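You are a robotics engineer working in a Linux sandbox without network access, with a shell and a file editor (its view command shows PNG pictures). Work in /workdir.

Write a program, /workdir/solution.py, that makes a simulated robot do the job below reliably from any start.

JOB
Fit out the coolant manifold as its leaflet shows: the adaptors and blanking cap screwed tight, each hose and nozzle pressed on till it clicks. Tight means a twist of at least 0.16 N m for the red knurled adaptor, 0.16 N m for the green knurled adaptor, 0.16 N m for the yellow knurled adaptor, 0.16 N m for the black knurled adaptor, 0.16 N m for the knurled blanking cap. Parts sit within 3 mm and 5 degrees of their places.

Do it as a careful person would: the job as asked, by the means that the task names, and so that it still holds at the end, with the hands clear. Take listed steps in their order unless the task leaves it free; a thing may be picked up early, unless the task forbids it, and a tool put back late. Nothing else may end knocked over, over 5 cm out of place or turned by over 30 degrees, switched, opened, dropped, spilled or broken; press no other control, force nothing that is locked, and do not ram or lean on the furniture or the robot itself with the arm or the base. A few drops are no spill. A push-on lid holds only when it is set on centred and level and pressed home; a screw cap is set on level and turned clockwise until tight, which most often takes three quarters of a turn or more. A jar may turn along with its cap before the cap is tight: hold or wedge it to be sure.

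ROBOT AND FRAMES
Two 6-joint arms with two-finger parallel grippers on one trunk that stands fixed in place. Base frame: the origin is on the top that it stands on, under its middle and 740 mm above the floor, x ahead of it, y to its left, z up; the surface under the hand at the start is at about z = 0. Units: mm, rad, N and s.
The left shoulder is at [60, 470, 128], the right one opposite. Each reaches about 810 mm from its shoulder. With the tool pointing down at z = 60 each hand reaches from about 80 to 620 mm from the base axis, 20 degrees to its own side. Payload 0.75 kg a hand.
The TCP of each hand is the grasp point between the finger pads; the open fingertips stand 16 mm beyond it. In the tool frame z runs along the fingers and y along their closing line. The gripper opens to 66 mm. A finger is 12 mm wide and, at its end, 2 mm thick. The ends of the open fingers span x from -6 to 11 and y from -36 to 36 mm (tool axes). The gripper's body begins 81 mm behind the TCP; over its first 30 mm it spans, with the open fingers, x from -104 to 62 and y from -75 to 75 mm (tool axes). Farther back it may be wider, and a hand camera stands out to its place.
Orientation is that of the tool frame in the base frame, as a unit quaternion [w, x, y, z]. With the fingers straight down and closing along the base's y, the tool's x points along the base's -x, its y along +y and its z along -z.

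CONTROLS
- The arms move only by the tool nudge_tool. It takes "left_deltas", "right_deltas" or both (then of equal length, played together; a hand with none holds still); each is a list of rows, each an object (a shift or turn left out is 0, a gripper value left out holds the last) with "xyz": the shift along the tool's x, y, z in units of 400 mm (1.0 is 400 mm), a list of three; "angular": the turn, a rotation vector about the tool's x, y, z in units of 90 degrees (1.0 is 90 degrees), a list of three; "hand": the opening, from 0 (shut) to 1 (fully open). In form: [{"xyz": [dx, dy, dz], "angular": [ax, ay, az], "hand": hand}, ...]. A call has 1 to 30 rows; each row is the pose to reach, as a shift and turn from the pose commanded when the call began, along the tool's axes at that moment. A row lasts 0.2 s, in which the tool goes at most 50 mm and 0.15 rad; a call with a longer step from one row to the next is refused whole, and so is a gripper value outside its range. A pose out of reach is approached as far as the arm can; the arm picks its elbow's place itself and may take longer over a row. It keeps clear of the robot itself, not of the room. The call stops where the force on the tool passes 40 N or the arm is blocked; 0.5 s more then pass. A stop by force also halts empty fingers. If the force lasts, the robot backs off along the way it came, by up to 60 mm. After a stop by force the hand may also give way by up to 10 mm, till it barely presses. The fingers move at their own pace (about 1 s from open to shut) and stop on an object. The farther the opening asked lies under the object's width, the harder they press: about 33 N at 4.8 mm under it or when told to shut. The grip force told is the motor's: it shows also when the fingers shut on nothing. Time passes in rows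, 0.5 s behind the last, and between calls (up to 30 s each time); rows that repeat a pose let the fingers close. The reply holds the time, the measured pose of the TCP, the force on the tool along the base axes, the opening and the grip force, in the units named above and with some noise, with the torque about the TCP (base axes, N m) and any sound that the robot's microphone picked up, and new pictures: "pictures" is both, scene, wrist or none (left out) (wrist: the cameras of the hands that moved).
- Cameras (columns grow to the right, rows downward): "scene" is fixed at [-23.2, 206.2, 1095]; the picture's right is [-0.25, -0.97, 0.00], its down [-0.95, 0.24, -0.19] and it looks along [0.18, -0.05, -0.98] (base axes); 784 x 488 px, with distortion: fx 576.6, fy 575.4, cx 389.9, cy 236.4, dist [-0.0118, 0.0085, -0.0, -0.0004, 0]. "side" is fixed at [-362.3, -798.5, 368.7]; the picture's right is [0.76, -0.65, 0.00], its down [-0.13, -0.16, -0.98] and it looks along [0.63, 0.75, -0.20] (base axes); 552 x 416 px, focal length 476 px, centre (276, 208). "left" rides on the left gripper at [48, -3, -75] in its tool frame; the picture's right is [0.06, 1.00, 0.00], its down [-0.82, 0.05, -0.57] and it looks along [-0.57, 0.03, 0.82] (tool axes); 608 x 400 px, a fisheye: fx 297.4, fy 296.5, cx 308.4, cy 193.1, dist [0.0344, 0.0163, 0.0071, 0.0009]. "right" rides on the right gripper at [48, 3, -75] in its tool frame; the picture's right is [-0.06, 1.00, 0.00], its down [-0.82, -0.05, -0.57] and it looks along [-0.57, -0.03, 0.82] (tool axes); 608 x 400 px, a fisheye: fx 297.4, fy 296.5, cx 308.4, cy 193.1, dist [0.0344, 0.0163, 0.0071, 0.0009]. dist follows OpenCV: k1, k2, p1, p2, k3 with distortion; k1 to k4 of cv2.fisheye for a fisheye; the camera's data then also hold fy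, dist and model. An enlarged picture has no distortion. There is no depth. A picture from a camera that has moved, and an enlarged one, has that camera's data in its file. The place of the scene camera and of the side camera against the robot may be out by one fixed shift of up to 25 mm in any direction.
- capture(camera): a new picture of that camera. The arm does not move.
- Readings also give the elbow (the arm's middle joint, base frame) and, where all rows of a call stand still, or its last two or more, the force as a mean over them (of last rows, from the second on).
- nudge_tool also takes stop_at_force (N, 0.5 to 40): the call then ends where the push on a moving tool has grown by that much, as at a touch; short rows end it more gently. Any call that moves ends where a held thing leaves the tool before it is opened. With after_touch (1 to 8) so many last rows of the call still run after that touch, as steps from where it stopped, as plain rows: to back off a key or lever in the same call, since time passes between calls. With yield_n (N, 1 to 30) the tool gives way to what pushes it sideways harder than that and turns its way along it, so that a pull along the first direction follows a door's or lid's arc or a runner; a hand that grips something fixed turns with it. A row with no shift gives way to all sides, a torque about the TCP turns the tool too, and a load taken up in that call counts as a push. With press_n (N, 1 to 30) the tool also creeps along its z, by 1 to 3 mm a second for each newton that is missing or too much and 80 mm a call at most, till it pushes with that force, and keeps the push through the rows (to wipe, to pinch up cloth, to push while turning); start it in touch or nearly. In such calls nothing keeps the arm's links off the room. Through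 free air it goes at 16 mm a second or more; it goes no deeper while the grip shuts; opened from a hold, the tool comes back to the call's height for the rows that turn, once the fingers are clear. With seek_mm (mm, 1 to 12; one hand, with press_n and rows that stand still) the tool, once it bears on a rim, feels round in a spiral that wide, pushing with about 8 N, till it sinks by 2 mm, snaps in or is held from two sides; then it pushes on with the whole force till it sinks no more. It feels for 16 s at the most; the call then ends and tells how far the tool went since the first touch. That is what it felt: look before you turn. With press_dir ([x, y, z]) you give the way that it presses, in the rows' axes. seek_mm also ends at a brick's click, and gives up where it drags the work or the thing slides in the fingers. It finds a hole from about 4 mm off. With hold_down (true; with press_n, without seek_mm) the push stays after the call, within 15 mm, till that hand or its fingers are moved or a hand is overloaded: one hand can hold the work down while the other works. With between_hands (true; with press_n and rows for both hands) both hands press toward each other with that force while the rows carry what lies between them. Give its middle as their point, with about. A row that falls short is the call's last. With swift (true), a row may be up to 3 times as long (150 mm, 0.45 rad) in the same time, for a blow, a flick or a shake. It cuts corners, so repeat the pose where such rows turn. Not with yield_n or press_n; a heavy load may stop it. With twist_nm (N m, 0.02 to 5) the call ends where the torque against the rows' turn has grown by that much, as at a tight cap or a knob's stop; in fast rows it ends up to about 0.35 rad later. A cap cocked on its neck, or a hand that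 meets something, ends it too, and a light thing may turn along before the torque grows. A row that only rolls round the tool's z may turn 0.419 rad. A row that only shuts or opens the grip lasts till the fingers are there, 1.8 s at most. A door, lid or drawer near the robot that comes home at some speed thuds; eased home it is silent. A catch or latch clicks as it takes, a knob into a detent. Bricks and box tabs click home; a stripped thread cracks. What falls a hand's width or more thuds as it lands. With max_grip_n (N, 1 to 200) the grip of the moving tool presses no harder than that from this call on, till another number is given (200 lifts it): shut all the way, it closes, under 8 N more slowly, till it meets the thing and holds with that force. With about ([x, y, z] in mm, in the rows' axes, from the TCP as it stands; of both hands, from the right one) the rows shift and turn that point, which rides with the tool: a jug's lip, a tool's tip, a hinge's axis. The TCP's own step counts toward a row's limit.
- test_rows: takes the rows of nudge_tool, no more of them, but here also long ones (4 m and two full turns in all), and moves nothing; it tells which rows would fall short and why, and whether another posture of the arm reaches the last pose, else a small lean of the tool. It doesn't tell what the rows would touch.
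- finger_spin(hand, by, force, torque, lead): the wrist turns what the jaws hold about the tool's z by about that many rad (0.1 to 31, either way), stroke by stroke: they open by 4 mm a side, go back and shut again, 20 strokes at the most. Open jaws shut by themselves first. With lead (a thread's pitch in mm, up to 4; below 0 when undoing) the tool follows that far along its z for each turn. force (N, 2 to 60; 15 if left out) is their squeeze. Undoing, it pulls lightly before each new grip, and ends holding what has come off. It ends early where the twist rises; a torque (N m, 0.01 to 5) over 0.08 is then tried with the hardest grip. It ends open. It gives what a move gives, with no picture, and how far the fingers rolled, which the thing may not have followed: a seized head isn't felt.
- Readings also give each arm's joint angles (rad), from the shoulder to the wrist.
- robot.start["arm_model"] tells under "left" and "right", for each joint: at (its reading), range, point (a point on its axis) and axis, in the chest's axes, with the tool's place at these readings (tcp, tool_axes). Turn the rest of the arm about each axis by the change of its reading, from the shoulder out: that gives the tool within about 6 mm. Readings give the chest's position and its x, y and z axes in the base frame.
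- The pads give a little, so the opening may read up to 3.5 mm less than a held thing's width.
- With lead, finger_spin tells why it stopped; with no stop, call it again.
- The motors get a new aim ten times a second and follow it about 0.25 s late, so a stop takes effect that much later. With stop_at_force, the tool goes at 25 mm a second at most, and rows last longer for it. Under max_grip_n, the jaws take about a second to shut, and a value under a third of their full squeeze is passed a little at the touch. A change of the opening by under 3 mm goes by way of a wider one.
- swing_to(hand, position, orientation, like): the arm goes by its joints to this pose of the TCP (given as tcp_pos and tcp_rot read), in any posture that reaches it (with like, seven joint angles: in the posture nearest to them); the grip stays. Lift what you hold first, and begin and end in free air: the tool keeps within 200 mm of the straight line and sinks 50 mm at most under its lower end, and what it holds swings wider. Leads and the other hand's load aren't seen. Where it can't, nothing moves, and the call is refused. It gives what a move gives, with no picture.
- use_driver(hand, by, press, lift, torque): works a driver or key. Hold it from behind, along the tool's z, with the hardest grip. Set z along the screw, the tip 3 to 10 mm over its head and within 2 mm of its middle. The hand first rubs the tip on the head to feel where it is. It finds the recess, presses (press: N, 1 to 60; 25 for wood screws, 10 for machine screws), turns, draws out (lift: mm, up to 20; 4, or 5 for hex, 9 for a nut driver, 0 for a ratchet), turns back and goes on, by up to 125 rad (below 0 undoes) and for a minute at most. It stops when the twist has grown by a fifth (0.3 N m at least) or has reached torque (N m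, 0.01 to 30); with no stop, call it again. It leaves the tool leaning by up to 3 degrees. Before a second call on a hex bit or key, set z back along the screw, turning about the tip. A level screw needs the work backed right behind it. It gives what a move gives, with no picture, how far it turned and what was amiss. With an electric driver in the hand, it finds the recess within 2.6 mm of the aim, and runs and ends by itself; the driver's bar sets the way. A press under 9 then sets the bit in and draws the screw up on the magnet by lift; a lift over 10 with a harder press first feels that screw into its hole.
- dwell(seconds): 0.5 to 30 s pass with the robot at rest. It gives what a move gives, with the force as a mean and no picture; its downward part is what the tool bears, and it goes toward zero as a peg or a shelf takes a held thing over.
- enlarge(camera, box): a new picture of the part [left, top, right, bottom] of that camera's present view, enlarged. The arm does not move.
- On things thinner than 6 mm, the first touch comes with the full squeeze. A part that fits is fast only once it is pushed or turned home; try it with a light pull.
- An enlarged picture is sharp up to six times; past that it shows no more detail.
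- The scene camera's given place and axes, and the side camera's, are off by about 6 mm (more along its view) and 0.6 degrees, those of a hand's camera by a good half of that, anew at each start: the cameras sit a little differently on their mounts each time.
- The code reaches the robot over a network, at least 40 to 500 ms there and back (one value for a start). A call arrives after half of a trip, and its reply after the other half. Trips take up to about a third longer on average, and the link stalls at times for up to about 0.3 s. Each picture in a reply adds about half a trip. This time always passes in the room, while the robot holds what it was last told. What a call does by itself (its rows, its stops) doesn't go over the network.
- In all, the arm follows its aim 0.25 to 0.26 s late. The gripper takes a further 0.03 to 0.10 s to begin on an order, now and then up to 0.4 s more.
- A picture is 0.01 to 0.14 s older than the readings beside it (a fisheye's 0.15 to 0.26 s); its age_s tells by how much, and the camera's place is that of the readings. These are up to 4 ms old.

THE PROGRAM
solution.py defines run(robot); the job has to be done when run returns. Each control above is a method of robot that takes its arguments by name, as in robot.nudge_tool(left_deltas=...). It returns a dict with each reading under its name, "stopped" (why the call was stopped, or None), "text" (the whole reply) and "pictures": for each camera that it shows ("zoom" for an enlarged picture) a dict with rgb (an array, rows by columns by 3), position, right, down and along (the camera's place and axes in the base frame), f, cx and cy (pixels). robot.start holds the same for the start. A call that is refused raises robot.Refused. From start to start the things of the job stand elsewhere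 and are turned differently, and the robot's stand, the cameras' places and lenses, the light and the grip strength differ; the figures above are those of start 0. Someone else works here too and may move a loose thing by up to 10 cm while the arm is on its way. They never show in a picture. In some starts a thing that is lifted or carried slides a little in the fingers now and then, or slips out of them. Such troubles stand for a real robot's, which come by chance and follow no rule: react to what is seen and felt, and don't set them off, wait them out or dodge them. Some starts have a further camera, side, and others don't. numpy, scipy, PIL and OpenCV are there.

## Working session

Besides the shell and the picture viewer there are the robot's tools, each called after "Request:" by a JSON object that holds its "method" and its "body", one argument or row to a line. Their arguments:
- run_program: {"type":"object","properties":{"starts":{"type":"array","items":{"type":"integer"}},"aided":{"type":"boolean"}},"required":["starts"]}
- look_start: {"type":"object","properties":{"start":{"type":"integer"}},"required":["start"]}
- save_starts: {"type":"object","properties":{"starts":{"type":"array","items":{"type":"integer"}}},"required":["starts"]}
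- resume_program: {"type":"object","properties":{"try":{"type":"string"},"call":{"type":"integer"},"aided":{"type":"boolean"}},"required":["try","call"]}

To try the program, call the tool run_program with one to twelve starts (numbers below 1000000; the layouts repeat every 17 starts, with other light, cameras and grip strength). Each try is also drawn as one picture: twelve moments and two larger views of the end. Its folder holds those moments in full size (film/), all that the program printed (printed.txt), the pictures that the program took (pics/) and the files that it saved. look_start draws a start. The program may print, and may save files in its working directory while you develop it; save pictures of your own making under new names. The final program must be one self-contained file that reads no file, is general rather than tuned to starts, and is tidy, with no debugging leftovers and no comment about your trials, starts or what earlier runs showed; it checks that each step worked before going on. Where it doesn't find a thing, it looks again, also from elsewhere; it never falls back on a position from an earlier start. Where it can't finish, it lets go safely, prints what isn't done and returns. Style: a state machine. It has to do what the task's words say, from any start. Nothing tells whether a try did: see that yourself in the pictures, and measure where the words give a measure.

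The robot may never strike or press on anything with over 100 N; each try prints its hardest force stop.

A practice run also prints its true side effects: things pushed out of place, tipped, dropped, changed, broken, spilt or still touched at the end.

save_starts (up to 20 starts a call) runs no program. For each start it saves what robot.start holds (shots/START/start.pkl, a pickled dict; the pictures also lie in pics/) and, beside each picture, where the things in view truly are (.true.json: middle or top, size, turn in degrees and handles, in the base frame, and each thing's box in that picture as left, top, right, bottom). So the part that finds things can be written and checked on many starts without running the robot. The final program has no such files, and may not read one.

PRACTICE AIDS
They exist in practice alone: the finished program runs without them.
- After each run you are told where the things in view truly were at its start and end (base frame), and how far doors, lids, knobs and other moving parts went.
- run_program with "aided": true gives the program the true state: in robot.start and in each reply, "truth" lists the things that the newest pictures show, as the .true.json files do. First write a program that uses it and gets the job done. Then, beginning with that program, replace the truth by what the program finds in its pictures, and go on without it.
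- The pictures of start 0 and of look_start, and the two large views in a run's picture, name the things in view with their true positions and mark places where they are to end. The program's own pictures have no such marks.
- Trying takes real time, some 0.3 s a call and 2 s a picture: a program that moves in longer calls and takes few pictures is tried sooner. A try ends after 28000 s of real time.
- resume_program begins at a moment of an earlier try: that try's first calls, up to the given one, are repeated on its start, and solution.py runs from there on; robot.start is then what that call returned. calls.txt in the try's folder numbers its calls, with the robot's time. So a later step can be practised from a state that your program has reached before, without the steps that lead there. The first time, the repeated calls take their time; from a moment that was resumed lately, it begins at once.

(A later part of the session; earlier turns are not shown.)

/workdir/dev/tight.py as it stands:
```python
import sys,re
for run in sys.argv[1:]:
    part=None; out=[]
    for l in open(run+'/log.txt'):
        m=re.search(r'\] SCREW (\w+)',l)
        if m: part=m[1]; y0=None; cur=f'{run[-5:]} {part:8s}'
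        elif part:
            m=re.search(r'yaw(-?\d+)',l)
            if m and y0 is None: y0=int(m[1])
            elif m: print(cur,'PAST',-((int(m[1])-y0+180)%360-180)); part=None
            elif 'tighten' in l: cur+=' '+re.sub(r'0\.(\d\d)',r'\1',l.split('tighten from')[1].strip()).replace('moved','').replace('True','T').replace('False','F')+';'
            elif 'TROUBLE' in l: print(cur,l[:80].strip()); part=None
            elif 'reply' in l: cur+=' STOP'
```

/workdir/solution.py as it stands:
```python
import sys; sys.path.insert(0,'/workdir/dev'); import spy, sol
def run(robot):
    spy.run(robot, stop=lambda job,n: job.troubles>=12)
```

Request:
{"method": "run_program", "body": {
  "starts": [75,78,79,80,81,82,83,84,85,86],
  "aided": true
}}

```text
start 75: the program ran to its end; ended at 1253 s after 895 calls; force stops 0; side effects: none; picture: runs/040_start75/film.png
truly, at the start (base frame, mm): red knurled adaptor middle [428.0, -50.0, 16.0], turned -91.0 degrees; longest hose middle [425.0, -196.0, 60.0], turned -93.0 degrees; cone nozzle middle [409.0, 17.0, 18.0], turned 8.0 degrees; green knurled adaptor middle [239.0, 324.0, 16.0], turned 122.0 degrees; medium hose middle [434.0, 87.0, 30.0], turned -74.0 degrees; needle nozzle middle [424.0, -98.0, 25.0], turned 14.0 degrees; yellow knurled adaptor middle [296.0, 172.0, 16.0], turned -85.0 degrees; short hose middle [117.0, -248.0, 22.0], turned -117.0 degrees; flare nozzle middle [452.0, -298.0, 18.0], turned -134.0 degrees; black knurled adaptor middle [401.0, 299.0, 28.0], turned 45.0 degrees; long hose middle [367.0, -101.0, 39.0], turned -54.0 degrees; stub nozzle middle [122.0, -60.0, 12.0], turned 36.0 degrees; knurled blanking cap middle [377.0, 359.0, 9.0], turned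 31.0 degrees; wheel arbor middle [405.0, -385.0, 104.0], turned -90.0 degrees; knurled nut middle [405.0, -465.0, 20.0], turned -90.0 degrees; brass bush middle [325.0, -465.0, 26.0], turned -90.0 degrees
truly, at the end (base frame, mm): red knurled adaptor middle [285.0, 128.0, 58.0], turned -97.0 degrees; longest hose middle [285.0, 128.0, 113.0], turned -19.0 degrees; cone nozzle middle [285.0, 128.0, 171.0], turned 125.0 degrees; green knurled adaptor middle [285.0, 74.0, 58.0], turned 143.0 degrees; medium hose middle [285.0, 74.0, 95.0], turned -92.0 degrees; needle nozzle middle [285.0, 74.0, 143.0], turned 25.0 degrees; yellow knurled adaptor middle [285.0, -34.0, 58.0], turned 144.0 degrees; short hose middle [285.0, -34.0, 87.0], turned -122.0 degrees; flare nozzle middle [285.0, -34.0, 118.0], turned -168.0 degrees; black knurled adaptor middle [285.0, -88.0, 58.0], turned 74.0 degrees; long hose middle [285.0, -88.0, 104.0], turned -45.0 degrees; stub nozzle middle [285.0, -88.0, 147.0], turned 11.0 degrees; knurled blanking cap middle [285.0, 20.0, 51.0], turned -8.0 degrees; wheel arbor middle [405.0, -385.0, 104.0], turned -90.0 degrees; brass bush middle [325.0, -465.0, 26.0], turned -90.0 degrees; blue spacer middle [240.0, -465.0, 20.0], turned -90.0 degrees
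calls 895 t 1252.6 real 1786 fitted 13 clicks 12 pops 4 MB 213

start 78: the program ran to its end; ended at 2038 s after 1091 calls; force stops 0; side effects: none; picture: runs/040_start78/film.png
truly, at the start (base frame, mm): red knurled adaptor middle [514.0, 276.0, 16.0], turned 116.0 degrees; longest hose middle [440.0, -175.0, 60.0], turned -90.0 degrees; cone nozzle middle [530.0, -233.0, 9.0], turned 101.0 degrees; green knurled adaptor middle [184.0, 251.0, 16.0], turned 90.0 degrees; medium hose middle [423.0, 68.0, 30.0], turned -148.0 degrees; needle nozzle middle [442.0, -46.0, 25.0], turned 53.0 degrees; yellow knurled adaptor middle [216.0, 245.0, 13.0], turned 91.0 degrees; short hose middle [191.0, 70.0, 22.0], turned 111.0 degrees; flare nozzle middle [458.0, -300.0, 18.0], turned 99.0 degrees; black knurled adaptor middle [459.0, 166.0, 16.0], turned 88.0 degrees; long hose middle [287.0, -296.0, 39.0], turned 62.0 degrees; stub nozzle middle [210.0, -224.0, 12.0], turned -34.0 degrees; knurled blanking cap middle [192.0, -7.0, 9.0], turned 110.0 degrees; wheel arbor middle [455.0, -385.0, 104.0], turned -90.0 degrees; brass bush middle [375.0, -465.0, 26.0], turned -90.0 degrees; knurled nut middle [455.0, -465.0, 20.0], turned -90.0 degrees
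truly, at the end (base frame, mm): red knurled adaptor middle [335.0, 128.0, 58.0], turned -29.0 degrees; longest hose middle [335.0, 128.0, 113.0], turned -39.0 degrees; cone nozzle middle [335.0, 128.0, 171.0], turned -48.0 degrees; green knurled adaptor middle [335.0, 74.0, 58.0], turned 71.0 degrees; medium hose middle [335.0, 74.0, 95.0], turned -163.0 degrees; needle nozzle middle [335.0, 74.0, 143.0], turned 178.0 degrees; yellow knurled adaptor middle [335.0, -34.0, 58.0], turned -99.0 degrees; short hose middle [335.0, -34.0, 87.0], turned 104.0 degrees; flare nozzle middle [335.0, -34.0, 118.0], turned -164.0 degrees; black knurled adaptor middle [335.0, -88.0, 58.0], turned 71.0 degrees; long hose middle [335.0, -88.0, 104.0], turned 64.0 degrees; stub nozzle middle [335.0, -88.0, 147.0], turned 31.0 degrees; knurled blanking cap middle [335.0, 20.0, 51.0], turned 126.0 degrees; blue spacer middle [290.0, -465.0, 20.0], turned -90.0 degrees; red spacer middle [290.0, -385.0, 21.0], turned -90.0 degrees; brass bush middle [375.0, -465.0, 26.0], turned -90.0 degrees
approach, red adaptor: the red adaptor isn't where it was
calls 1091 t 2037.6 real 2508 fitted 13 clicks 13 pops 5 MB 245

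start 79: the program ran to its end; ended at 1412 s after 906 calls; force stops 0; side effects: none; picture: runs/040_start79/film.png
truly, at the start (base frame, mm): red knurled adaptor middle [386.0, 118.0, 16.0], turned -56.0 degrees; longest hose middle [397.0, -108.0, 60.0], turned -84.0 degrees; cone nozzle middle [370.0, -29.0, 18.0], turned -66.0 degrees; green knurled adaptor middle [123.0, 202.0, 16.0], turned 27.0 degrees; medium hose middle [173.0, -29.0, 30.0], turned -77.0 degrees; needle nozzle middle [172.0, 49.0, 25.0], turned -5.0 degrees; yellow knurled adaptor middle [131.0, 321.0, 16.0], turned 113.0 degrees; short hose middle [434.0, 110.0, 22.0], turned -77.0 degrees; flare nozzle middle [208.0, 246.0, 18.0], turned -26.0 degrees; black knurled adaptor middle [319.0, 190.0, 16.0], turned -108.0 degrees; long hose middle [430.0, 40.0, 39.0], turned 161.0 degrees; stub nozzle middle [333.0, 89.0, 12.0], turned -176.0 degrees; knurled blanking cap middle [386.0, 22.0, 9.0], turned -173.0 degrees; knurled nut middle [405.0, -365.0, 20.0], turned -90.0 degrees; wheel pack leaflet middle [579.0, -510.0, 133.0], turned -90.0 degrees; brass bush middle [325.0, -365.0, 26.0], turned -90.0 degrees
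truly, at the end (base frame, mm): red knurled adaptor middle [285.0, 228.0, 58.0], turned -60.0 degrees; longest hose middle [285.0, 228.0, 113.0], turned -63.0 degrees; cone nozzle middle [285.0, 228.0, 171.0], turned -161.0 degrees; green knurled adaptor middle [285.0, 174.0, 58.0], turned 38.0 degrees; medium hose middle [285.0, 174.0, 95.0], turned -43.0 degrees; needle nozzle middle [285.0, 174.0, 143.0], turned 19.0 degrees; yellow knurled adaptor middle [285.0, 66.0, 58.0], turned 119.0 degrees; short hose middle [285.0, 66.0, 87.0], turned -92.0 degrees; flare nozzle middle [285.0, 66.0, 118.0], turned 58.0 degrees; black knurled adaptor middle [285.0, 12.0, 58.0], turned 14.0 degrees; long hose middle [285.0, 12.0, 104.0], turned 12.0 degrees; stub nozzle middle [285.0, 12.0, 147.0], turned 43.0 degrees; knurled blanking cap middle [285.0, 120.0, 51.0], turned 102.0 degrees; brass bush middle [325.0, -365.0, 26.0], turned -90.0 degrees; blue spacer middle [240.0, -365.0, 20.0], turned -90.0 degrees; fittings board middle [300.0, 345.0, 9.0], turned -90.0 degrees
approach, green adaptor: the green adaptor isn't where it was
calls 906 t 1411.6 real 2020 fitted 13 clicks 11 pops 3 MB 247

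start 80: the program ran to its end; ended at 1554 s after 965 calls; force stops 0; side effects: none; picture: runs/040_start80/film.png
truly, at the start (base frame, mm): red knurled adaptor middle [389.0, 143.0, 13.0], turned -163.0 degrees; longest hose middle [440.0, -175.0, 60.0], turned -90.0 degrees; cone nozzle middle [208.0, -149.0, 18.0], turned -143.0 degrees; green knurled adaptor middle [444.0, 226.0, 28.0], turned 89.0 degrees; medium hose middle [413.0, -282.0, 30.0], turned 125.0 degrees; needle nozzle middle [181.0, -51.0, 25.0], turned 46.0 degrees; yellow knurled adaptor middle [206.0, 68.0, 16.0], turned -136.0 degrees; short hose middle [203.0, -218.0, 10.0], turned -78.0 degrees; flare nozzle middle [499.0, -221.0, 18.0], turned 65.0 degrees; black knurled adaptor middle [173.0, 316.0, 16.0], turned -178.0 degrees; long hose middle [222.0, -56.0, 39.0], turned 15.0 degrees; stub nozzle middle [178.0, -206.0, 12.0], turned 131.0 degrees; knurled blanking cap middle [367.0, 345.0, 9.0], turned -99.0 degrees; wheel arbor middle [455.0, -385.0, 104.0], turned -90.0 degrees; brass bush middle [375.0, -465.0, 26.0], turned -90.0 degrees; knurled nut middle [455.0, -465.0, 20.0], turned -90.0 degrees
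truly, at the end (base frame, mm): red knurled adaptor middle [335.0, 128.0, 58.0], turned 74.0 degrees; longest hose middle [335.0, 128.0, 113.0], turned -67.0 degrees; cone nozzle middle [335.0, 128.0, 171.0], turned -46.0 degrees; green knurled adaptor middle [335.0, 74.0, 58.0], turned 51.0 degrees; medium hose middle [335.0, 74.0, 95.0], turned -85.0 degrees; needle nozzle middle [335.0, 74.0, 143.0], turned 63.0 degrees; yellow knurled adaptor middle [335.0, -34.0, 58.0], turned -151.0 degrees; short hose middle [335.0, -34.0, 87.0], turned -102.0 degrees; flare nozzle middle [335.0, -34.0, 118.0], turned 138.0 degrees; black knurled adaptor middle [335.0, -88.0, 58.0], turned -32.0 degrees; long hose middle [335.0, -88.0, 104.0], turned 50.0 degrees; stub nozzle middle [335.0, -88.0, 147.0], turned 121.0 degrees; knurled blanking cap middle [335.0, 20.0, 51.0], turned -136.0 degrees; blue spacer middle [290.0, -465.0, 20.0], turned -90.0 degrees; red spacer middle [290.0, -385.0, 21.0], turned -90.0 degrees; brass bush middle [375.0, -465.0, 26.0], turned -90.0 degrees
calls 965 t 1554.0 real 2143 fitted 13 clicks 13 pops 5 MB 229

start 81: the program ran to its end; ended at 1687 s after 1065 calls; force stops 0; side effects: none; picture: runs/040_start81/film.png
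truly, at the start (base frame, mm): red knurled adaptor middle [222.0, -34.0, 16.0], turned -57.0 degrees; longest hose middle [444.0, -208.0, 60.0], turned -98.0 degrees; cone nozzle middle [433.0, -41.0, 18.0], turned 13.0 degrees; green knurled adaptor middle [495.0, 54.0, 16.0], turned 56.0 degrees; medium hose middle [278.0, -207.0, 42.0], turned 68.0 degrees; needle nozzle middle [537.0, -219.0, 8.0], turned 131.0 degrees; yellow knurled adaptor middle [164.0, 65.0, 16.0], turned 154.0 degrees; short hose middle [474.0, -3.0, 22.0], turned -160.0 degrees; flare nozzle middle [269.0, -113.0, 18.0], turned -152.0 degrees; black knurled adaptor middle [325.0, 309.0, 20.0], turned 57.0 degrees; long hose middle [213.0, 20.0, 39.0], turned -158.0 degrees; stub nozzle middle [166.0, -175.0, 12.0], turned 102.0 degrees; knurled blanking cap middle [416.0, 2.0, 9.0], turned 59.0 degrees; fittings board middle [363.0, 229.0, 9.0], turned -96.0 degrees; hose board middle [351.0, -226.0, 10.0], turned -98.0 degrees; red spacer middle [290.0, -385.0, 21.0], turned -90.0 degrees
truly, at the end (base frame, mm): red knurled adaptor middle [335.0, 128.0, 58.0], turned -177.0 degrees; longest hose middle [335.0, 128.0, 113.0], turned -32.0 degrees; cone nozzle middle [335.0, 128.0, 171.0], turned 164.0 degrees; green knurled adaptor middle [335.0, 74.0, 58.0], turned 41.0 degrees; medium hose middle [335.0, 74.0, 95.0], turned 83.0 degrees; needle nozzle middle [335.0, 63.0, 127.0], turned 96.0 degrees; yellow knurled adaptor middle [335.0, -34.0, 58.0], turned 127.0 degrees; short hose middle [335.0, -34.0, 87.0], turned -154.0 degrees; flare nozzle middle [335.0, -34.0, 118.0], turned -149.0 degrees; black knurled adaptor middle [335.0, -88.0, 58.0], turned -101.0 degrees;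 long hose middle [335.0, -88.0, 104.0], turned -164.0 degrees; stub nozzle middle [335.0, -88.0, 147.0], turned 90.0 degrees; knurled blanking cap middle [335.0, 20.0, 51.0], turned 29.0 degrees; blue spacer middle [290.0, -465.0, 20.0], turned -90.0 degrees; red spacer middle [290.0, -385.0, 21.0], turned -90.0 degrees; brass bush middle [375.0, -465.0, 26.0], turned -90.0 degrees
verify, needle nozzle: it isn't on its carrier
calls 1065 t 1686.6 real 2318 fitted 12 clicks 11 pops 4 MB 274

start 82: the program ran to its end; ended at 1655 s after 937 calls; force stops 0; side effects: none; picture: runs/040_start82/film.png
truly, at the start (base frame, mm): red knurled adaptor middle [497.0, 15.0, 16.0], turned 81.0 degrees; longest hose middle [440.0, -125.0, 60.0], turned -90.0 degrees; cone nozzle middle [489.0, -141.0, 18.0], turned -53.0 degrees; green knurled adaptor middle [438.0, 382.0, 16.0], turned -109.0 degrees; medium hose middle [244.0, -44.0, 30.0], turned -126.0 degrees; needle nozzle middle [214.0, -270.0, 25.0], turned 128.0 degrees; yellow knurled adaptor middle [369.0, 142.0, 16.0], turned -64.0 degrees; short hose middle [347.0, -236.0, 22.0], turned 40.0 degrees; flare nozzle middle [294.0, 184.0, 18.0], turned 85.0 degrees; black knurled adaptor middle [430.0, 95.0, 16.0], turned 180.0 degrees; long hose middle [502.0, -71.0, 39.0], turned -84.0 degrees; stub nozzle middle [361.0, -85.0, 12.0], turned 118.0 degrees; knurled blanking cap middle [272.0, 116.0, 9.0], turned -176.0 degrees; hose board middle [350.0, -155.0, 10.0], turned -90.0 degrees; fittings board middle [350.0, 295.0, 9.0], turned -90.0 degrees; coolant header leaflet middle [631.0, 55.0, 133.0], turned -90.0 degrees
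truly, at the end (base frame, mm): red knurled adaptor middle [335.0, 178.0, 58.0], turned -114.0 degrees; longest hose middle [335.0, 178.0, 113.0], turned -38.0 degrees; cone nozzle middle [335.0, 178.0, 171.0], turned -143.0 degrees; green knurled adaptor middle [335.0, 124.0, 58.0], turned -89.0 degrees; medium hose middle [335.0, 124.0, 95.0], turned -97.0 degrees; needle nozzle middle [335.0, 124.0, 143.0], turned 166.0 degrees; yellow knurled adaptor middle [335.0, 16.0, 58.0], turned 57.0 degrees; short hose middle [335.0, 16.0, 87.0], turned 0.0 degrees; flare nozzle middle [335.0, 16.0, 118.0], turned -41.0 degrees; black knurled adaptor middle [335.0, -38.0, 58.0], turned -109.0 degrees; long hose middle [335.0, -38.0, 104.0], turned -102.0 degrees; stub nozzle middle [335.0, -38.0, 147.0], turned 114.0 degrees; knurled blanking cap middle [335.0, 70.0, 51.0], turned 145.0 degrees; blue spacer middle [290.0, -415.0, 20.0], turned -90.0 degrees; brass bush middle [375.0, -415.0, 26.0], turned -90.0 degrees; red spacer middle [290.0, -335.0, 21.0], turned -90.0 degrees
calls 937 t 1654.4 real 2124 fitted 13 clicks 11 pops 3 MB 218

start 83: the program ran to its end; ended at 1253 s after 845 calls; force stops 0; side effects: none; picture: runs/040_start83/film.png
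truly, at the start (base frame, mm): red knurled adaptor middle [181.0, 39.0, 16.0], turned -54.0 degrees; longest hose middle [440.0, -75.0, 60.0], turned -90.0 degrees; cone nozzle middle [256.0, 213.0, 18.0], turned -174.0 degrees; green knurled adaptor middle [461.0, 185.0, 16.0], turned 154.0 degrees; medium hose middle [162.0, -62.0, 30.0], turned -9.0 degrees; needle nozzle middle [227.0, 0.0, 25.0], turned 166.0 degrees; yellow knurled adaptor middle [162.0, 193.0, 16.0], turned -155.0 degrees; short hose middle [307.0, -159.0, 34.0], turned -121.0 degrees; flare nozzle middle [206.0, 121.0, 18.0], turned 104.0 degrees; black knurled adaptor middle [296.0, 250.0, 16.0], turned -168.0 degrees; long hose middle [255.0, -184.0, 39.0], turned 170.0 degrees; stub nozzle middle [241.0, -107.0, 24.0], turned 47.0 degrees; knurled blanking cap middle [401.0, 219.0, 9.0], turned -59.0 degrees; brass bush middle [375.0, -365.0, 26.0], turned -90.0 degrees; knurled nut middle [455.0, -365.0, 20.0], turned -90.0 degrees; wheel arbor middle [455.0, -285.0, 104.0], turned -90.0 degrees
truly, at the end (base frame, mm): red knurled adaptor middle [335.0, 228.0, 58.0], turned -33.0 degrees; longest hose middle [335.0, 228.0, 113.0], turned -87.0 degrees; cone nozzle middle [335.0, 228.0, 171.0], turned -9.0 degrees; green knurled adaptor middle [335.0, 174.0, 58.0], turned 136.0 degrees; medium hose middle [335.0, 174.0, 95.0], turned 16.0 degrees; needle nozzle middle [335.0, 174.0, 143.0], turned -170.0 degrees; yellow knurled adaptor middle [335.0, 66.0, 58.0], turned -142.0 degrees; short hose middle [335.0, 66.0, 87.0], turned 15.0 degrees; flare nozzle middle [335.0, 66.0, 118.0], turned 104.0 degrees; black knurled adaptor middle [335.0, 12.0, 58.0], turned 167.0 degrees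; long hose middle [335.0, 12.0, 104.0], turned 129.0 degrees; stub nozzle middle [335.0, 12.0, 147.0], turned -132.0 degrees; knurled blanking cap middle [335.0, 120.0, 51.0], turned -96.0 degrees; blue spacer middle [290.0, -365.0, 20.0], turned -90.0 degrees; brass bush middle [375.0, -365.0, 26.0], turned -90.0 degrees; red spacer middle [290.0, -285.0, 21.0], turned -90.0 degrees
calls 845 t 1252.5 real 1749 fitted 13 clicks 12 pops 4 MB 218

start 84: the program ran to its end; ended at 1696 s after 1000 calls; force stops 0; side effects: none; picture: runs/040_start84/film.png
truly, at the start (base frame, mm): red knurled adaptor middle [262.0, -75.0, 16.0], turned -81.0 degrees; longest hose middle [399.0, -177.0, 60.0], turned -82.0 degrees; cone nozzle middle [472.0, -296.0, 18.0], turned 31.0 degrees; green knurled adaptor middle [230.0, 92.0, 16.0], turned -109.0 degrees; medium hose middle [385.0, -225.0, 42.0], turned -68.0 degrees; needle nozzle middle [189.0, -61.0, 25.0], turned -19.0 degrees; yellow knurled adaptor middle [298.0, 54.0, 16.0], turned -24.0 degrees; short hose middle [183.0, 76.0, 22.0], turned -26.0 degrees; flare nozzle middle [402.0, 143.0, 18.0], turned 151.0 degrees; black knurled adaptor middle [198.0, 188.0, 16.0], turned 99.0 degrees; long hose middle [412.0, -115.0, 39.0], turned -84.0 degrees; stub nozzle middle [505.0, -104.0, 12.0], turned 8.0 degrees; knurled blanking cap middle [412.0, -43.0, 9.0], turned 50.0 degrees; fittings board middle [350.0, 245.0, 9.0], turned -90.0 degrees; hose board middle [314.0, -220.0, 10.0], turned -82.0 degrees; coolant header leaflet middle [629.0, 20.0, 133.0], turned -90.0 degrees
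truly, at the end (base frame, mm): red knurled adaptor middle [335.0, 128.0, 58.0], turned -53.0 degrees; longest hose middle [335.0, 128.0, 113.0], turned -69.0 degrees; cone nozzle middle [335.0, 128.0, 171.0], turned -167.0 degrees; green knurled adaptor middle [335.0, 74.0, 58.0], turned -123.0 degrees; medium hose middle [335.0, 74.0, 95.0], turned -42.0 degrees; needle nozzle middle [335.0, 74.0, 143.0], turned 3.0 degrees; yellow knurled adaptor middle [335.0, -34.0, 58.0], turned -78.0 degrees; short hose middle [335.0, -34.0, 87.0], turned -46.0 degrees; flare nozzle middle [335.0, -34.0, 118.0], turned -129.0 degrees; black knurled adaptor middle [335.0, -88.0, 58.0], turned 48.0 degrees; long hose middle [335.0, -88.0, 104.0], turned 31.0 degrees; stub nozzle middle [335.0, -88.0, 147.0], turned 2.0 degrees; knurled blanking cap middle [335.0, 20.0, 51.0], turned -118.0 degrees; blue spacer middle [290.0, -465.0, 20.0], turned -90.0 degrees; red spacer middle [290.0, -385.0, 21.0], turned -90.0 degrees; brass bush middle [375.0, -465.0, 26.0], turned -90.0 degrees
snap, stub nozzle: it didn't click on
calls 1000 t 1695.9 real 2153 fitted 13 clicks 13 pops 5 MB 215

start 85: the program ran to its end; ended at 1258 s after 842 calls; force stops 0; side effects: none; picture: runs/040_start85/film.png
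truly, at the start (base frame, mm): red knurled adaptor middle [390.0, 36.0, 16.0], turned -17.0 degrees; longest hose middle [355.0, -122.0, 60.0], turned -84.0 degrees; cone nozzle middle [147.0, 130.0, 18.0], turned -60.0 degrees; green knurled adaptor middle [91.0, -11.0, 16.0], turned 137.0 degrees; medium hose middle [98.0, -179.0, 30.0], turned -158.0 degrees; needle nozzle middle [353.0, 103.0, 25.0], turned -22.0 degrees; yellow knurled adaptor middle [299.0, 389.0, 16.0], turned -40.0 degrees; short hose middle [346.0, 185.0, 22.0], turned -151.0 degrees; flare nozzle middle [68.0, 105.0, 18.0], turned 118.0 degrees; black knurled adaptor middle [139.0, 54.0, 16.0], turned 32.0 degrees; long hose middle [310.0, 119.0, 39.0], turned -96.0 degrees; stub nozzle middle [251.0, -263.0, 12.0], turned -170.0 degrees; knurled blanking cap middle [90.0, 309.0, 9.0], turned 55.0 degrees; wheel arbor middle [355.0, -335.0, 104.0], turned -90.0 degrees; knurled nut middle [355.0, -415.0, 20.0], turned -90.0 degrees; wheel pack leaflet middle [529.0, -560.0, 133.0], turned -90.0 degrees
truly, at the end (base frame, mm): red knurled adaptor middle [235.0, 178.0, 58.0], turned 61.0 degrees; longest hose middle [235.0, 178.0, 113.0], turned -89.0 degrees; cone nozzle middle [235.0, 178.0, 171.0], turned 16.0 degrees; green knurled adaptor middle [235.0, 124.0, 58.0], turned 137.0 degrees; medium hose middle [235.0, 124.0, 95.0], turned -125.0 degrees; needle nozzle middle [235.0, 124.0, 143.0], turned -33.0 degrees; yellow knurled adaptor middle [235.0, 16.0, 58.0], turned -65.0 degrees; short hose middle [235.0, 16.0, 87.0], turned 178.0 degrees; flare nozzle middle [235.0, 16.0, 118.0], turned 128.0 degrees; black knurled adaptor middle [235.0, -38.0, 58.0], turned 27.0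 degrees; long hose middle [235.0, -38.0, 104.0], turned -14.0 degrees; stub nozzle middle [235.0, -38.0, 147.0], turned 176.0 degrees; knurled blanking cap middle [235.0, 70.0, 51.0], turned 89.0 degrees; wheel arbor middle [355.0, -335.0, 104.0], turned -90.0 degrees; brass bush middle [275.0, -415.0, 26.0], turned -90.0 degrees; blue spacer middle [190.0, -415.0, 20.0], turned -90.0 degrees
verify, flare nozzle: it isn't on its carrier
calls 842 t 1258.3 real 1768 fitted 13 clicks 12 pops 4 MB 247

start 86: the program ran to its end; ended at 1595 s after 962 calls; force stops 0; side effects: none; picture: runs/040_start86/film.png
truly, at the start (base frame, mm): red knurled adaptor middle [400.0, 58.0, 16.0], turned 116.0 degrees; longest hose middle [483.0, -158.0, 60.0], turned -87.0 degrees; cone nozzle middle [477.0, -34.0, 18.0], turned -128.0 degrees; green knurled adaptor middle [510.0, 317.0, 16.0], turned -80.0 degrees; medium hose middle [247.0, -4.0, 30.0], turned -37.0 degrees; needle nozzle middle [354.0, -290.0, 25.0], turned -144.0 degrees; yellow knurled adaptor middle [504.0, 29.0, 16.0], turned -86.0 degrees; short hose middle [297.0, -191.0, 34.0], turned 125.0 degrees; flare nozzle middle [447.0, 55.0, 18.0], turned 11.0 degrees; black knurled adaptor middle [241.0, 149.0, 16.0], turned 175.0 degrees; long hose middle [421.0, -92.0, 10.0], turned -178.0 degrees; stub nozzle middle [275.0, -297.0, 12.0], turned 33.0 degrees; knurled blanking cap middle [168.0, 248.0, 9.0], turned 67.0 degrees; hose board middle [394.0, -192.0, 10.0], turned -87.0 degrees; coolant header leaflet middle [629.0, 20.0, 133.0], turned -90.0 degrees; fittings board middle [377.0, 255.0, 9.0], turned -92.0 degrees
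truly, at the end (base frame, mm): red knurled adaptor middle [335.0, 128.0, 58.0], turned 57.0 degrees; longest hose middle [335.0, 128.0, 113.0], turned -55.0 degrees; cone nozzle middle [335.0, 128.0, 171.0], turned -6.0 degrees; green knurled adaptor middle [335.0, 74.0, 58.0], turned -167.0 degrees; medium hose middle [335.0, 74.0, 95.0], turned -20.0 degrees; needle nozzle middle [335.0, 74.0, 143.0], turned 62.0 degrees; yellow knurled adaptor middle [335.0, -34.0, 58.0], turned -115.0 degrees; short hose middle [335.0, -34.0, 87.0], turned 134.0 degrees; flare nozzle middle [335.0, -34.0, 118.0], turned 1.0 degrees; black knurled adaptor middle [335.0, -88.0, 58.0], turned 5.0 degrees; long hose middle [335.0, -88.0, 104.0], turned 164.0 degrees; stub nozzle middle [335.0, -88.0, 147.0], turned 40.0 degrees; knurled blanking cap middle [335.0, 20.0, 51.0], turned 73.0 degrees; blue spacer middle [290.0, -465.0, 20.0], turned -90.0 degrees; red spacer middle [290.0, -385.0, 21.0], turned -90.0 degrees; brass bush middle [375.0, -465.0, 26.0], turned -90.0 degrees
calls 962 t 1595.0 real 2051 fitted 13 clicks 12 pops 4 MB 229
```

```bash
cd /workdir; cp dev/final_039.py solution.py; n=$(grep -n "plan needle" runs/040_start81/log.txt | head -1 | cut -d: -f1); tail -n +$n runs/040_start81/log.txt | cut -c1-250
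```

```text
[754 1088]  plan needle nozzle right at [ 524.7 -226.1    4.3] tilt 38 lean -30 h 10 open 41.5 cost 0.5 1.1 fit
[754 1088] APPROACH needle nozzle
[758 1101]   settle1.5 n1 [4.  0.9 0.9] -> [ 0.3 -0.8 -4.2] ax0.5
[759 1101]   look v1.00 s0.65 err[-27.5   1.6  16.2] tilt 37.4/103 z8 
[760 1103]   settle1.5 n1 [ 0.2 -0.4 36.3] -> [0.1 0.4 3.9] ax0.4
[761 1103]   look v1.00 s0.50 err[-27.3   1.7  16.2] tilt 37.5/103 z8 
[761 1103] GRASP needle nozzle
[768 1109]   lower n7 [ 0.8  0.1 -1.4] ax0.7 [22.3 16.8 12.7  6.2  4.1  2.3  1.  -1.4]
[771 1112]   settle0.7 n3 [ 0.8  0.1 -1.4] -> [-0.5 -0.5 -1.8] ax0.4
[774 1116]   look v0.76 s0.75 inhand [-3.   0.2 18. ] d[0.6 0.2 1.3] ax[28.5  0.2] err[-26.    5.5  15. ] tilt 37.1/104 z58 
[774 1116]  opening 20.6
[774 1116] CARRY needle nozzle
[776 1120]   look v0.76 s0.82 inhand [-3.   0.2 17.9] d[ 0.   0.  -0.1] ax[28.1  0.1] err[ 0.9 10.1 27.8] tilt 0.3/141 z166 [('red adaptor', 0.56, 0.41)]
[776 1120] SEAT needle nozzle
[777 1122]   settle3 n1 [-3.8 -0.3  4.1] -> [-0.7  0.8  3.9] ax0.8
[778 1123]   settle2 n1 [-0.5  1.1 28.9] -> [ 0.1  0.9 -2.8] ax0.5
[779 1123]   look v0.78 s0.82 inhand [-2.9  0.3 17.8] d[ 0.1  0.  -0.1] ax[27.9  0.1] err[ 1.   9.1 29.2] tilt 1.9/142 z133 [('red adaptor', 0.56, 0.41)]
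[783 1127]    reply  heard: pop
[784 1128]    reply  heard: snap
[786 1130]   lower n7 [ 1.4  1.3 15.2] ax1.9 [24.3 21.7 21.4 16.5 16.1 15.7 14.9 15. ]
[786 1130] SNAP needle nozzle
[789 1134] VERIFY needle nozzle
[790 1134]   look v1.00 s0.33 err[ 2.1 11.6 14.4] tilt 1.1/129 z127 [('red adaptor', 0.56, 0.38)]
[790 1134] TROUBLE it isn't on its carrier
[790 1134] PRINT verify, needle nozzle: it isn't on its carrier
[790 1134] RECOVER needle nozzle
[792 1138] SURVEY 
[832 1216]  found [('needle nozzle', 'lost', 0.69, 1)]
[832 1216]   where needle nozzle lost [339.5  71.3 141.1] t1 true [335.0, 63.0, 127.0] 129
[832 1216] CHOOSE  real 1733
[832 1216] SURVEY 
[871 1309]  found [('needle nozzle', 'lost', 0.69, 1)]
[871 1309]   where needle nozzle lost [339.5  71.3 141.1] t1 true [335.0, 63.0, 127.0] 129
[871 1309] CHOOSE  real 1856
[871 1309] SURVEY 
[910 1413]  found [('needle nozzle', 'lost', 0.69, 1)]
[910 1413]   where needle nozzle lost [339.5  71.3 141.1] t1 true [335.0, 63.0, 127.0] 129
[910 1413] CHOOSE  real 1982
[910 1413] SURVEY 
[949 1516]  found [('needle nozzle', 'lost', 0.69, 1)]
[949 1516]   where needle nozzle lost [339.5  71.3 141.1] t1 true [335.0, 63.0, 127.0] 129
[949 1516] CHOOSE  real 2107
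[949 1516]  plan stub nozzle right at [ 164.5 -176.6   -0. ] tilt 0 lean -0 h 10 open 41.5 cost 0.2 0.2 fit
[949 1516] APPROACH stub nozzle
[952 1540]   settle1.5 n1 [ 1.1 -1.2 -1. ] -> [ 0.5 -0.1 -1.4] ax0.3
[953 1540]   look v1.00 s0.93 err[-3.1  1.5  0.4] tilt 0.1/0 z12 
[954 1542]   settle1.5 n1 [ 0.6 -0.8 29.2] -> [ 0.9  0.6 -0.5] ax0.3
[955 1542]   look v1.00 s0.83 err[-3.2  0.5  0.5] tilt 0.1/0 z12 
[955 1542] GRASP stub nozzle
[961 1548]   lower n6 [-0.3 -0.4 -0. ] ax0.2 [16.8 12.2  9.2  6.9  5.5  2.2 -0.2]
[964 1551]   look v0.54 s0.62 inhand [ 0.8 -0.  20. ] d[-0.5 -0.   0.1] ax[ 1.2 -0.1] err[-3.2  0.6  0.8] tilt 1.0/0 z61 
[964 1551]  opening 20.4
[964 1551] CARRY stub nozzle
[966 1555]   look v0.56 s0.88 inhand [ 0.6  0.  20.4] d[-0.2  0.   0.3] ax[ 2. -0.] err[-1.4 -1.2  2.1] tilt 0.1/2 z191 
[966 1555] SEAT stub nozzle
[968 1558]   settle2 n2 [-2.1  1.4 24.1] -> [1.5 0.2 0.1] ax0.1
[969 1558]   look v0.56 s0.91 inhand [ 0.5  0.  20.5] d[-0.1  0.   0.2] ax[2. 0.] err[-1.6 -1.3  1.1] tilt 2.8/1 z168 
[976 1564]    reply  heard: pop
[977 1564]    reply  heard: snap
[980 1567]   lower n11 [ 0.4 -1.1  5.9] ax0.7 [27.1 26.8 21.3 16.9 12.   8.3  8.   6.2  5.7  5.4  5.3  5.5]
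[980 1567] SNAP stub nozzle
[983 1571] VERIFY stub nozzle
[984 1571]   look v1.00 s0.96 err[-0.8 -0.4 -0.3] tilt 0.0/0 z147 
[984 1571] CHOOSE  real 2179
[984 1571] REPRESS 
[984 1571]  plan long hose right at [334.6 -92.6  64.7] tilt 0 lean -0 h 25 open 41.5 cost 0.5 0.5 fit
[984 1571] APPROACH long hose
[987 1575]   settle1.5 n1 [ 2.8  0.7 -2.3] -> [ 1.1 -0.6 -2.4] ax0.8
[988 1575]   look v0.58 s0.90 err[-0.7 -0.2  0.1] tilt 0.2/0 z104 
[989 1579]   settle1.5 n1 [ 0.6 -0.4 72.8] -> [-1.3  0.4  1.4] ax0.3
[990 1579]   look v0.68 s0.91 err[-0.9 -0.2  0.1] tilt 0.2/0 z104 
[990 1579] GRASP long hose
[997 1585]   lower n7 [-0.3 -1.   0.2] ax0.2 [19.8 16.9 10.2  8.3  7.7  5.2  2.8 -0. ]
[999 1587]   settle0.7 n2 [-0.3 -1.   0.2] -> [ 0.1  0.2 -1.6] ax0.3
[1000 1588]  opening 19.0
[1000 1588] SNAP long hose
[1001 1591]    reply  heard: snap
[1004 1596] VERIFY long hose
[1005 1596]   look v0.58 s0.93 err[-0.6  0.   0.3] tilt 0.2/0 z104 
[1005 1596] CHOOSE  real 2209
[1005 1596]  plan cone nozzle left at [433.6 -46.8  -0.1] tilt 0 lean -30 h 10 open 41.5 cost 1.1 1.1 fit
[1005 1596] APPROACH cone nozzle
[1009 1610]   settle1.5 n1 [ 3.9  0.6 -0.1] -> [1.1 0.4 0.2] ax0.3
[1010 1610]   look v1.00 s0.92 err[ 0.2 -1.6  0.1] tilt 0.1/0 z18 
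[1011 1612]   settle1.5 n1 [ 1.1  0.1 34.1] -> [-0.3 -0.4  1.6] ax0.2
[1012 1612]   look v1.00 s0.97 err[ 0.  -1.5  0.1] tilt 0.1/0 z18 
[1012 1612] GRASP cone nozzle
[1018 1617]   lower n6 [ 0.4 -0.   0.5] ax0.4 [19.2 14.8 10.6  6.9  5.1  3.3  0.5]
[1021 1621]   look v0.73 s0.62 inhand [-3.5 -0.1 18.8] d[ 0.3 -0.1  0.1] ax[28.9 -0.1] err[ 0.7 -1.4 -0.8] tilt 0.7/1 z63 
[1021 1621]  opening 20.4
[1021 1621] CARRY cone nozzle
[1025 1634]   look v0.76 s0.70 inhand [-3.4 -0.1 18.7] d[ 0.  -0.  -0.1] ax[28.9 -0.1] err[ 1.4  1.2 -0.8] tilt 0.6/1 z222 
[1025 1634] SEAT cone nozzle
[1026 1636]   settle2 n1 [-0.9 -1.8 28.6] -> [-1.8 -0.8  4.7] ax0.3
[1027 1636]   look v0.80 s0.70 inhand [-3.4 -0.1 18.6] d[ 0.1  0.  -0. ] ax[28.9 -0.1] err[ 1.3  0.6 -0.6] tilt 3.2/3 z198 
[1030 1639]   settle0.6 n3 [-1.7 -0.7  6.8] -> [-0.4 -0.   2.7] ax0.3
[1037 1645]    reply  heard: snap, pop
[1040 1647]   lower n10 [0.9 1.2 4.1] ax1.0 [27.9 21.7 18.6 12.2  9.4  7.9  6.2  5.3  4.6  4.6  4.5]
[1040 1647] SNAP cone nozzle
[1043 1652] VERIFY cone nozzle
[1044 1652]   look v1.00 s0.97 err[ 1.4  0.6 -0.3] tilt 0.3/0 z170 [('blanking cap', 0.82, 0.37)]
[1044 1652] CHOOSE  real 2285
[1044 1652] REPRESS 
[1044 1652]  plan longest hose left at [338.  124.7  64.7] tilt 0 lean 15 h 42 open 41.5 cost 1.2 1.2 fit
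[1044 1652] APPROACH longest hose
[1047 1660]   look v0.66 s0.95 err[ 1.4 -0.  -0.2] tilt 0.2/0 z113 [('blanking cap', 0.72, 0.37)]
[1048 1663]   settle1.5 n1 [ 0.2  1.  89. ] -> [-0.9 -0.3  0.3] ax0.3
[1049 1663]   look v0.76 s0.92 err[ 1.2  0.2 -0.2] tilt 0.2/0 z113 
[1049 1663] GRASP longest hose
[1054 1668]   lower n5 [ 0.5  0.7 -0. ] ax0.4 [18.  12.1  9.   5.4  3.   0.1]
[1056 1670]   settle0.7 n2 [ 0.5  0.7 -0. ] -> [ 0.1  0.4 -0.2] ax0.3
[1057 1671]  opening 18.8
[1057 1671] SNAP longest hose
[1058 1674]    reply  heard: snap
[1061 1679] VERIFY longest hose
[1062 1679]   look v0.63 s0.96 err[ 1.1  0.1 -0.2] tilt 0.1/0 z113 
[1062 1679] CHOOSE  real 2312
[1062 1679] FINISH 
[1065 1687] PRINT Not done: the needle nozzle is lost, not fitted.
```

```bash
cd /workdir; grep -B22 -A22 "TROUBLE" runs/040_start84/log.txt | cut -c1-250; echo; grep -B22 -A14 "TROUBLE" runs/040_start85/log.txt | cut -c1-250; python3 dev/tight.py runs/040_start* | grep -o "PAST.*" | sort -k2 -n | uniq -c | tr '\n' ' '
```

```text
[803 1382] VERIFY medium hose
[804 1382]   look v0.33 s0.97 err[ 0.3  0.4 -0. ] tilt 0.6/0 z95 
[804 1382] CHOOSE  real 1778
[804 1382]  plan stub nozzle right at [ 508.8 -104.6   -0.3] tilt 0 lean 15 h 10 open 41.5 cost 0.6 0.5 fit
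[804 1382] APPROACH stub nozzle
[808 1396]   look v1.00 s0.86 err[-0.7 -0.9  0. ] tilt 0.3/0 z12 
[810 1400]   settle1.5 n2 [-0.2  0.9 30.1] -> [ 1.1 -0.5  0.6] ax0.3
[811 1400]   look v1.00 s0.93 err[-0.5 -0.6 -0. ] tilt 0.3/0 z12 
[811 1400] GRASP stub nozzle
[817 1407]   lower n6 [0.4 0.2 0.4] ax0.6 [19.3 15.5 10.4  7.9  5.2  2.1  0.5]
[820 1411]   look v0.62 s0.89 inhand [ 6.3  0.  20.7] d[-0.   0.   0.9] ax[-15.2   0.2] err[-0.1 -0.1 -0.7] tilt 0.2/1 z55 
[820 1411]  opening 20.5
[820 1411] CARRY stub nozzle
[822 1415]   look v0.62 s0.79 inhand [ 5.7  0.  21.4] d[-0.6  0.   0.7] ax[-12.9   0.2] err[ 0.4 -0.2  0.8] tilt 3.1/0 z199 
[822 1415] SEAT stub nozzle
[823 1417]   settle3 n1 [0.4 1.1 5.7] -> [-0.9 -2.1  0.3] ax0.3
[824 1419]   settle2 n1 [-0.5 -1.7 25.4] -> [ 1.5 -0.1  3.1] ax0.5
[825 1419]   look v0.60 s0.87 inhand [ 4.8  0.  22. ] d[-0.9  0.   0.7] ax[-8.2  0.2] err[-0.2 -0.1 -0.4] tilt 7.5/1 z172 
[829 1424]   settle0.6 n4 [1.6 1.3 4.7] -> [ 0.3  0.2 -2.9] ax0.5
[839 1435]   lower n10 [1.1 0.7 4.3] ax0.7 [22.  18.1 12.4  9.   8.   6.2  4.6  4.5  4.3  4.3  4.5]
[839 1435] SNAP stub nozzle
[843 1446]    reply  heard: pop
[843 1446] TROUBLE it didn't click on
[843 1446] PRINT snap, stub nozzle: it didn't click on
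[843 1446] RECOVER stub nozzle
[844 1448] CARRY stub nozzle
[846 1451]   look v0.59 s0.80 inhand [ 4.3  0.  22. ] d[-0.5  0.  -0. ] ax[-5.6  0.2] err[-0.4 -0.5 -0.1] tilt 2.6/8 z62 
[846 1451] SET_DOWN stub nozzle
[847 1454]   settle4 n1 [ 0.5  2.3 35.8] -> [-0.5 -1.6 -1.2] ax0.2
[854 1462]   lower n7 [-0.1 -0.4  6.9] ax0.4 [18.7 13.3  9.8  7.5  7.3  7.2  7.   7. ]
[857 1466]   look v1.00 s0.87 err[-0.1 -1.8  0.5] tilt 0.1/0 z12 
[857 1466] CHOOSE  real 1877
[857 1466] REPRESS 
[857 1466]  plan long hose right at [337.8 -88.7  64.7] tilt 0 lean -0 h 10 open 41.5 cost 0.2 0.2 fit
[857 1466] APPROACH long hose
[860 1474]   settle1.5 n1 [-0.5 -1.7 -1.5] -> [-0.4 -1.2 -1.3] ax0.0
[861 1474]   look v1.00 s0.98 err[ 0.1 -0.5 -0. ] tilt 0.1/0 z104 
[863 1479]   settle1.5 n2 [-1.6  0.5 73.7] -> [ 1.   0.2 -1.4] ax0.3
[864 1479]   look v1.00 s0.86 err[-0.1 -0.5 -0. ] tilt 0.1/0 z104 
[864 1479] GRASP long hose
[870 1487]   lower n6 [-0.4  0.6  0.1] ax0.6 [16.6 13.6  7.9  5.6  5.4  4.4  0.3]
[871 1488]   settle0.7 n1 [-0.4  0.6  0.1] -> [-0.3  0.6  0. ] ax0.6
[872 1490]  opening 20.5
[872 1490] SNAP long hose
[873 1493]    reply  heard: snap

[551 831] CHOOSE  real 1220
[551 831]  plan flare nozzle left at [ 70.3 104.3  -0.1] tilt 0 lean -0 h 10 open 48.0 cost 0.2 0.1 fit
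[551 831] APPROACH flare nozzle
[555 838]   settle1.5 n2 [ 1.4 -0.7 -1.6] -> [-0.1 -0.3 -2.5] ax0.8
[556 838]   look v1.00 s0.97 err[0.1 0.5 0.1] tilt 0.2/0 z18 
[558 841]   settle1.5 n2 [-1.3 -1.8 27.8] -> [ 0.4  1.3 -4.1] ax0.4
[559 841]   look v1.00 s0.97 err[0.3 0.5 0.1] tilt 0.2/0 z18 
[559 841] GRASP flare nozzle
[564 846]   lower n5 [-0.1 -0.1 -0.9] ax0.4 [13.4  9.8  5.9  2.8  1.2 -0.9]
[567 850]   look v0.64 s0.96 inhand [ 1.6  0.1 17.2] d[0.8 0.1 0.1] ax[ 0.1 -0.1] err[0.5 1.2 0.4] tilt 0.4/0 z68 
[567 850]  opening 20.4
[567 850] CARRY flare nozzle
[569 854]   look v0.64 s0.95 inhand [ 1.8  0.1 17.2] d[0.1 0.  0. ] ax[-0.  -0.2] err[-0.1  0.9  1.7] tilt 0.7/1 z163 
[569 854] SEAT flare nozzle
[570 856]   settle2 n1 [ 1.3  0.7 24.7] -> [ 0.   0.1 -0.3] ax0.5
[571 856]   look v0.64 s0.95 inhand [ 1.8  0.1 17.2] d[ 0.  0. -0.] ax[ 0.  -0.2] err[-0.1  1.   2.5] tilt 2.1/2 z138 
[572 857]   settle0.6 n1 [ 0.4 -0.6  2.4] -> [0.2 0.2 2.2] ax0.3
[578 862]    reply  heard: snap, pop
[582 865]   lower n10 [ 1.2 -1.1  7.5] ax0.3 [27.2 27.  24.1 17.7 14.2 12.6  7.7  7.7  7.6  7.4  7.5]
[582 865] SNAP flare nozzle
[585 870] VERIFY flare nozzle
[586 870]   look v1.00 s0.34 err[-0.4  1.5 -0.4] tilt 0.5/3 z118 
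[586 870] TROUBLE it isn't on its carrier
[586 870] PRINT verify, flare nozzle: it isn't on its carrier
[586 870] RECOVER flare nozzle
[587 873] SURVEY 
[624 946]  found []
[624 946]   where flare nozzle seated [239.1  12.6 118.6] t3 true [236.0, 13.0, 118.0] 3
[624 946] CHOOSE  real 1373
[624 946]  plan flare nozzle left at [238.9  13.6 100.6] tilt 3 lean -0 h 10 open 48.0 cost 0.2 0.2 fit
[624 946] APPROACH flare nozzle
[628 976]   look v1.00 s0.98 err[0.2 0.3 0.9] tilt 3.1/3 z118 
[630 979]   settle1.5 n2 [ 0.9 -1.7 30.5] -> [0.7 0.8 1.9] ax0.1
[631 979]   look v1.00 s0.98 err[0.1 0.5 1. ] tilt 3.1/3 z118 
[631 979] GRASP flare nozzle
[639 985]   lower n8 [-1.2 -0.9 -0.3] ax0.8 [19.4 19.  16.1 12.1  9.2  6.2  2.7  2.6 -0.3]
[642 988]   settle0.7 n3 [-1.2 -0.9 -0.3] -> [ 0.5  0.3 -3.2] ax0.5
      1 PAST -8       2 PAST -6       2 PAST -5       1 PAST -4       5 PAST -2       7 PAST -1      23 PAST 0       8 PAST 1       1 PAST 13 
```

```bash
cd /workdir; p=runs/040_start81; grep -m3 -A3 "found" $p/log.txt | cut -c1-250 | head -8; python3 - <<'E'
import cv2,numpy as np
p='/workdir/runs/040_start81/'
ims=[]
for n in (759,761,774,779,790):
    im=cv2.imread(p+f'k{n:04d}.jpg'); ims.append(cv2.resize(im[20:260,170:470],None,fx=1.75,fy=1.75,interpolation=cv2.INTER_CUBIC))
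ims.append(np.zeros_like(ims[0]))
cv2.imwrite('/workdir/v/a.png',np.vstack([np.hstack(ims[:3]),np.hstack(ims[3:])]))
E
```

```text
[40 80]  found [('needle nozzle', 'loose', 0.69, 37), ('black adaptor', 'loose', 0.8, 30)]
[40 80]   where needle nozzle loose [ 511.1 -221.7   24.5] t37 true [537.0, -219.0, 8.0] 103
[40 80] CHOOSE  real 377
[40 80]  plan red adaptor left at [223.3 -35.9   0.1] tilt 0 lean -0 h 10 open 46.0 cost 0.3 0.0 fit
--
[832 1216]  found [('needle nozzle', 'lost', 0.69, 1)]
[832 1216]   where needle nozzle lost [339.5  71.3 141.1] t1 true [335.0, 63.0, 127.0] 129
[832 1216] CHOOSE  real 1733
```

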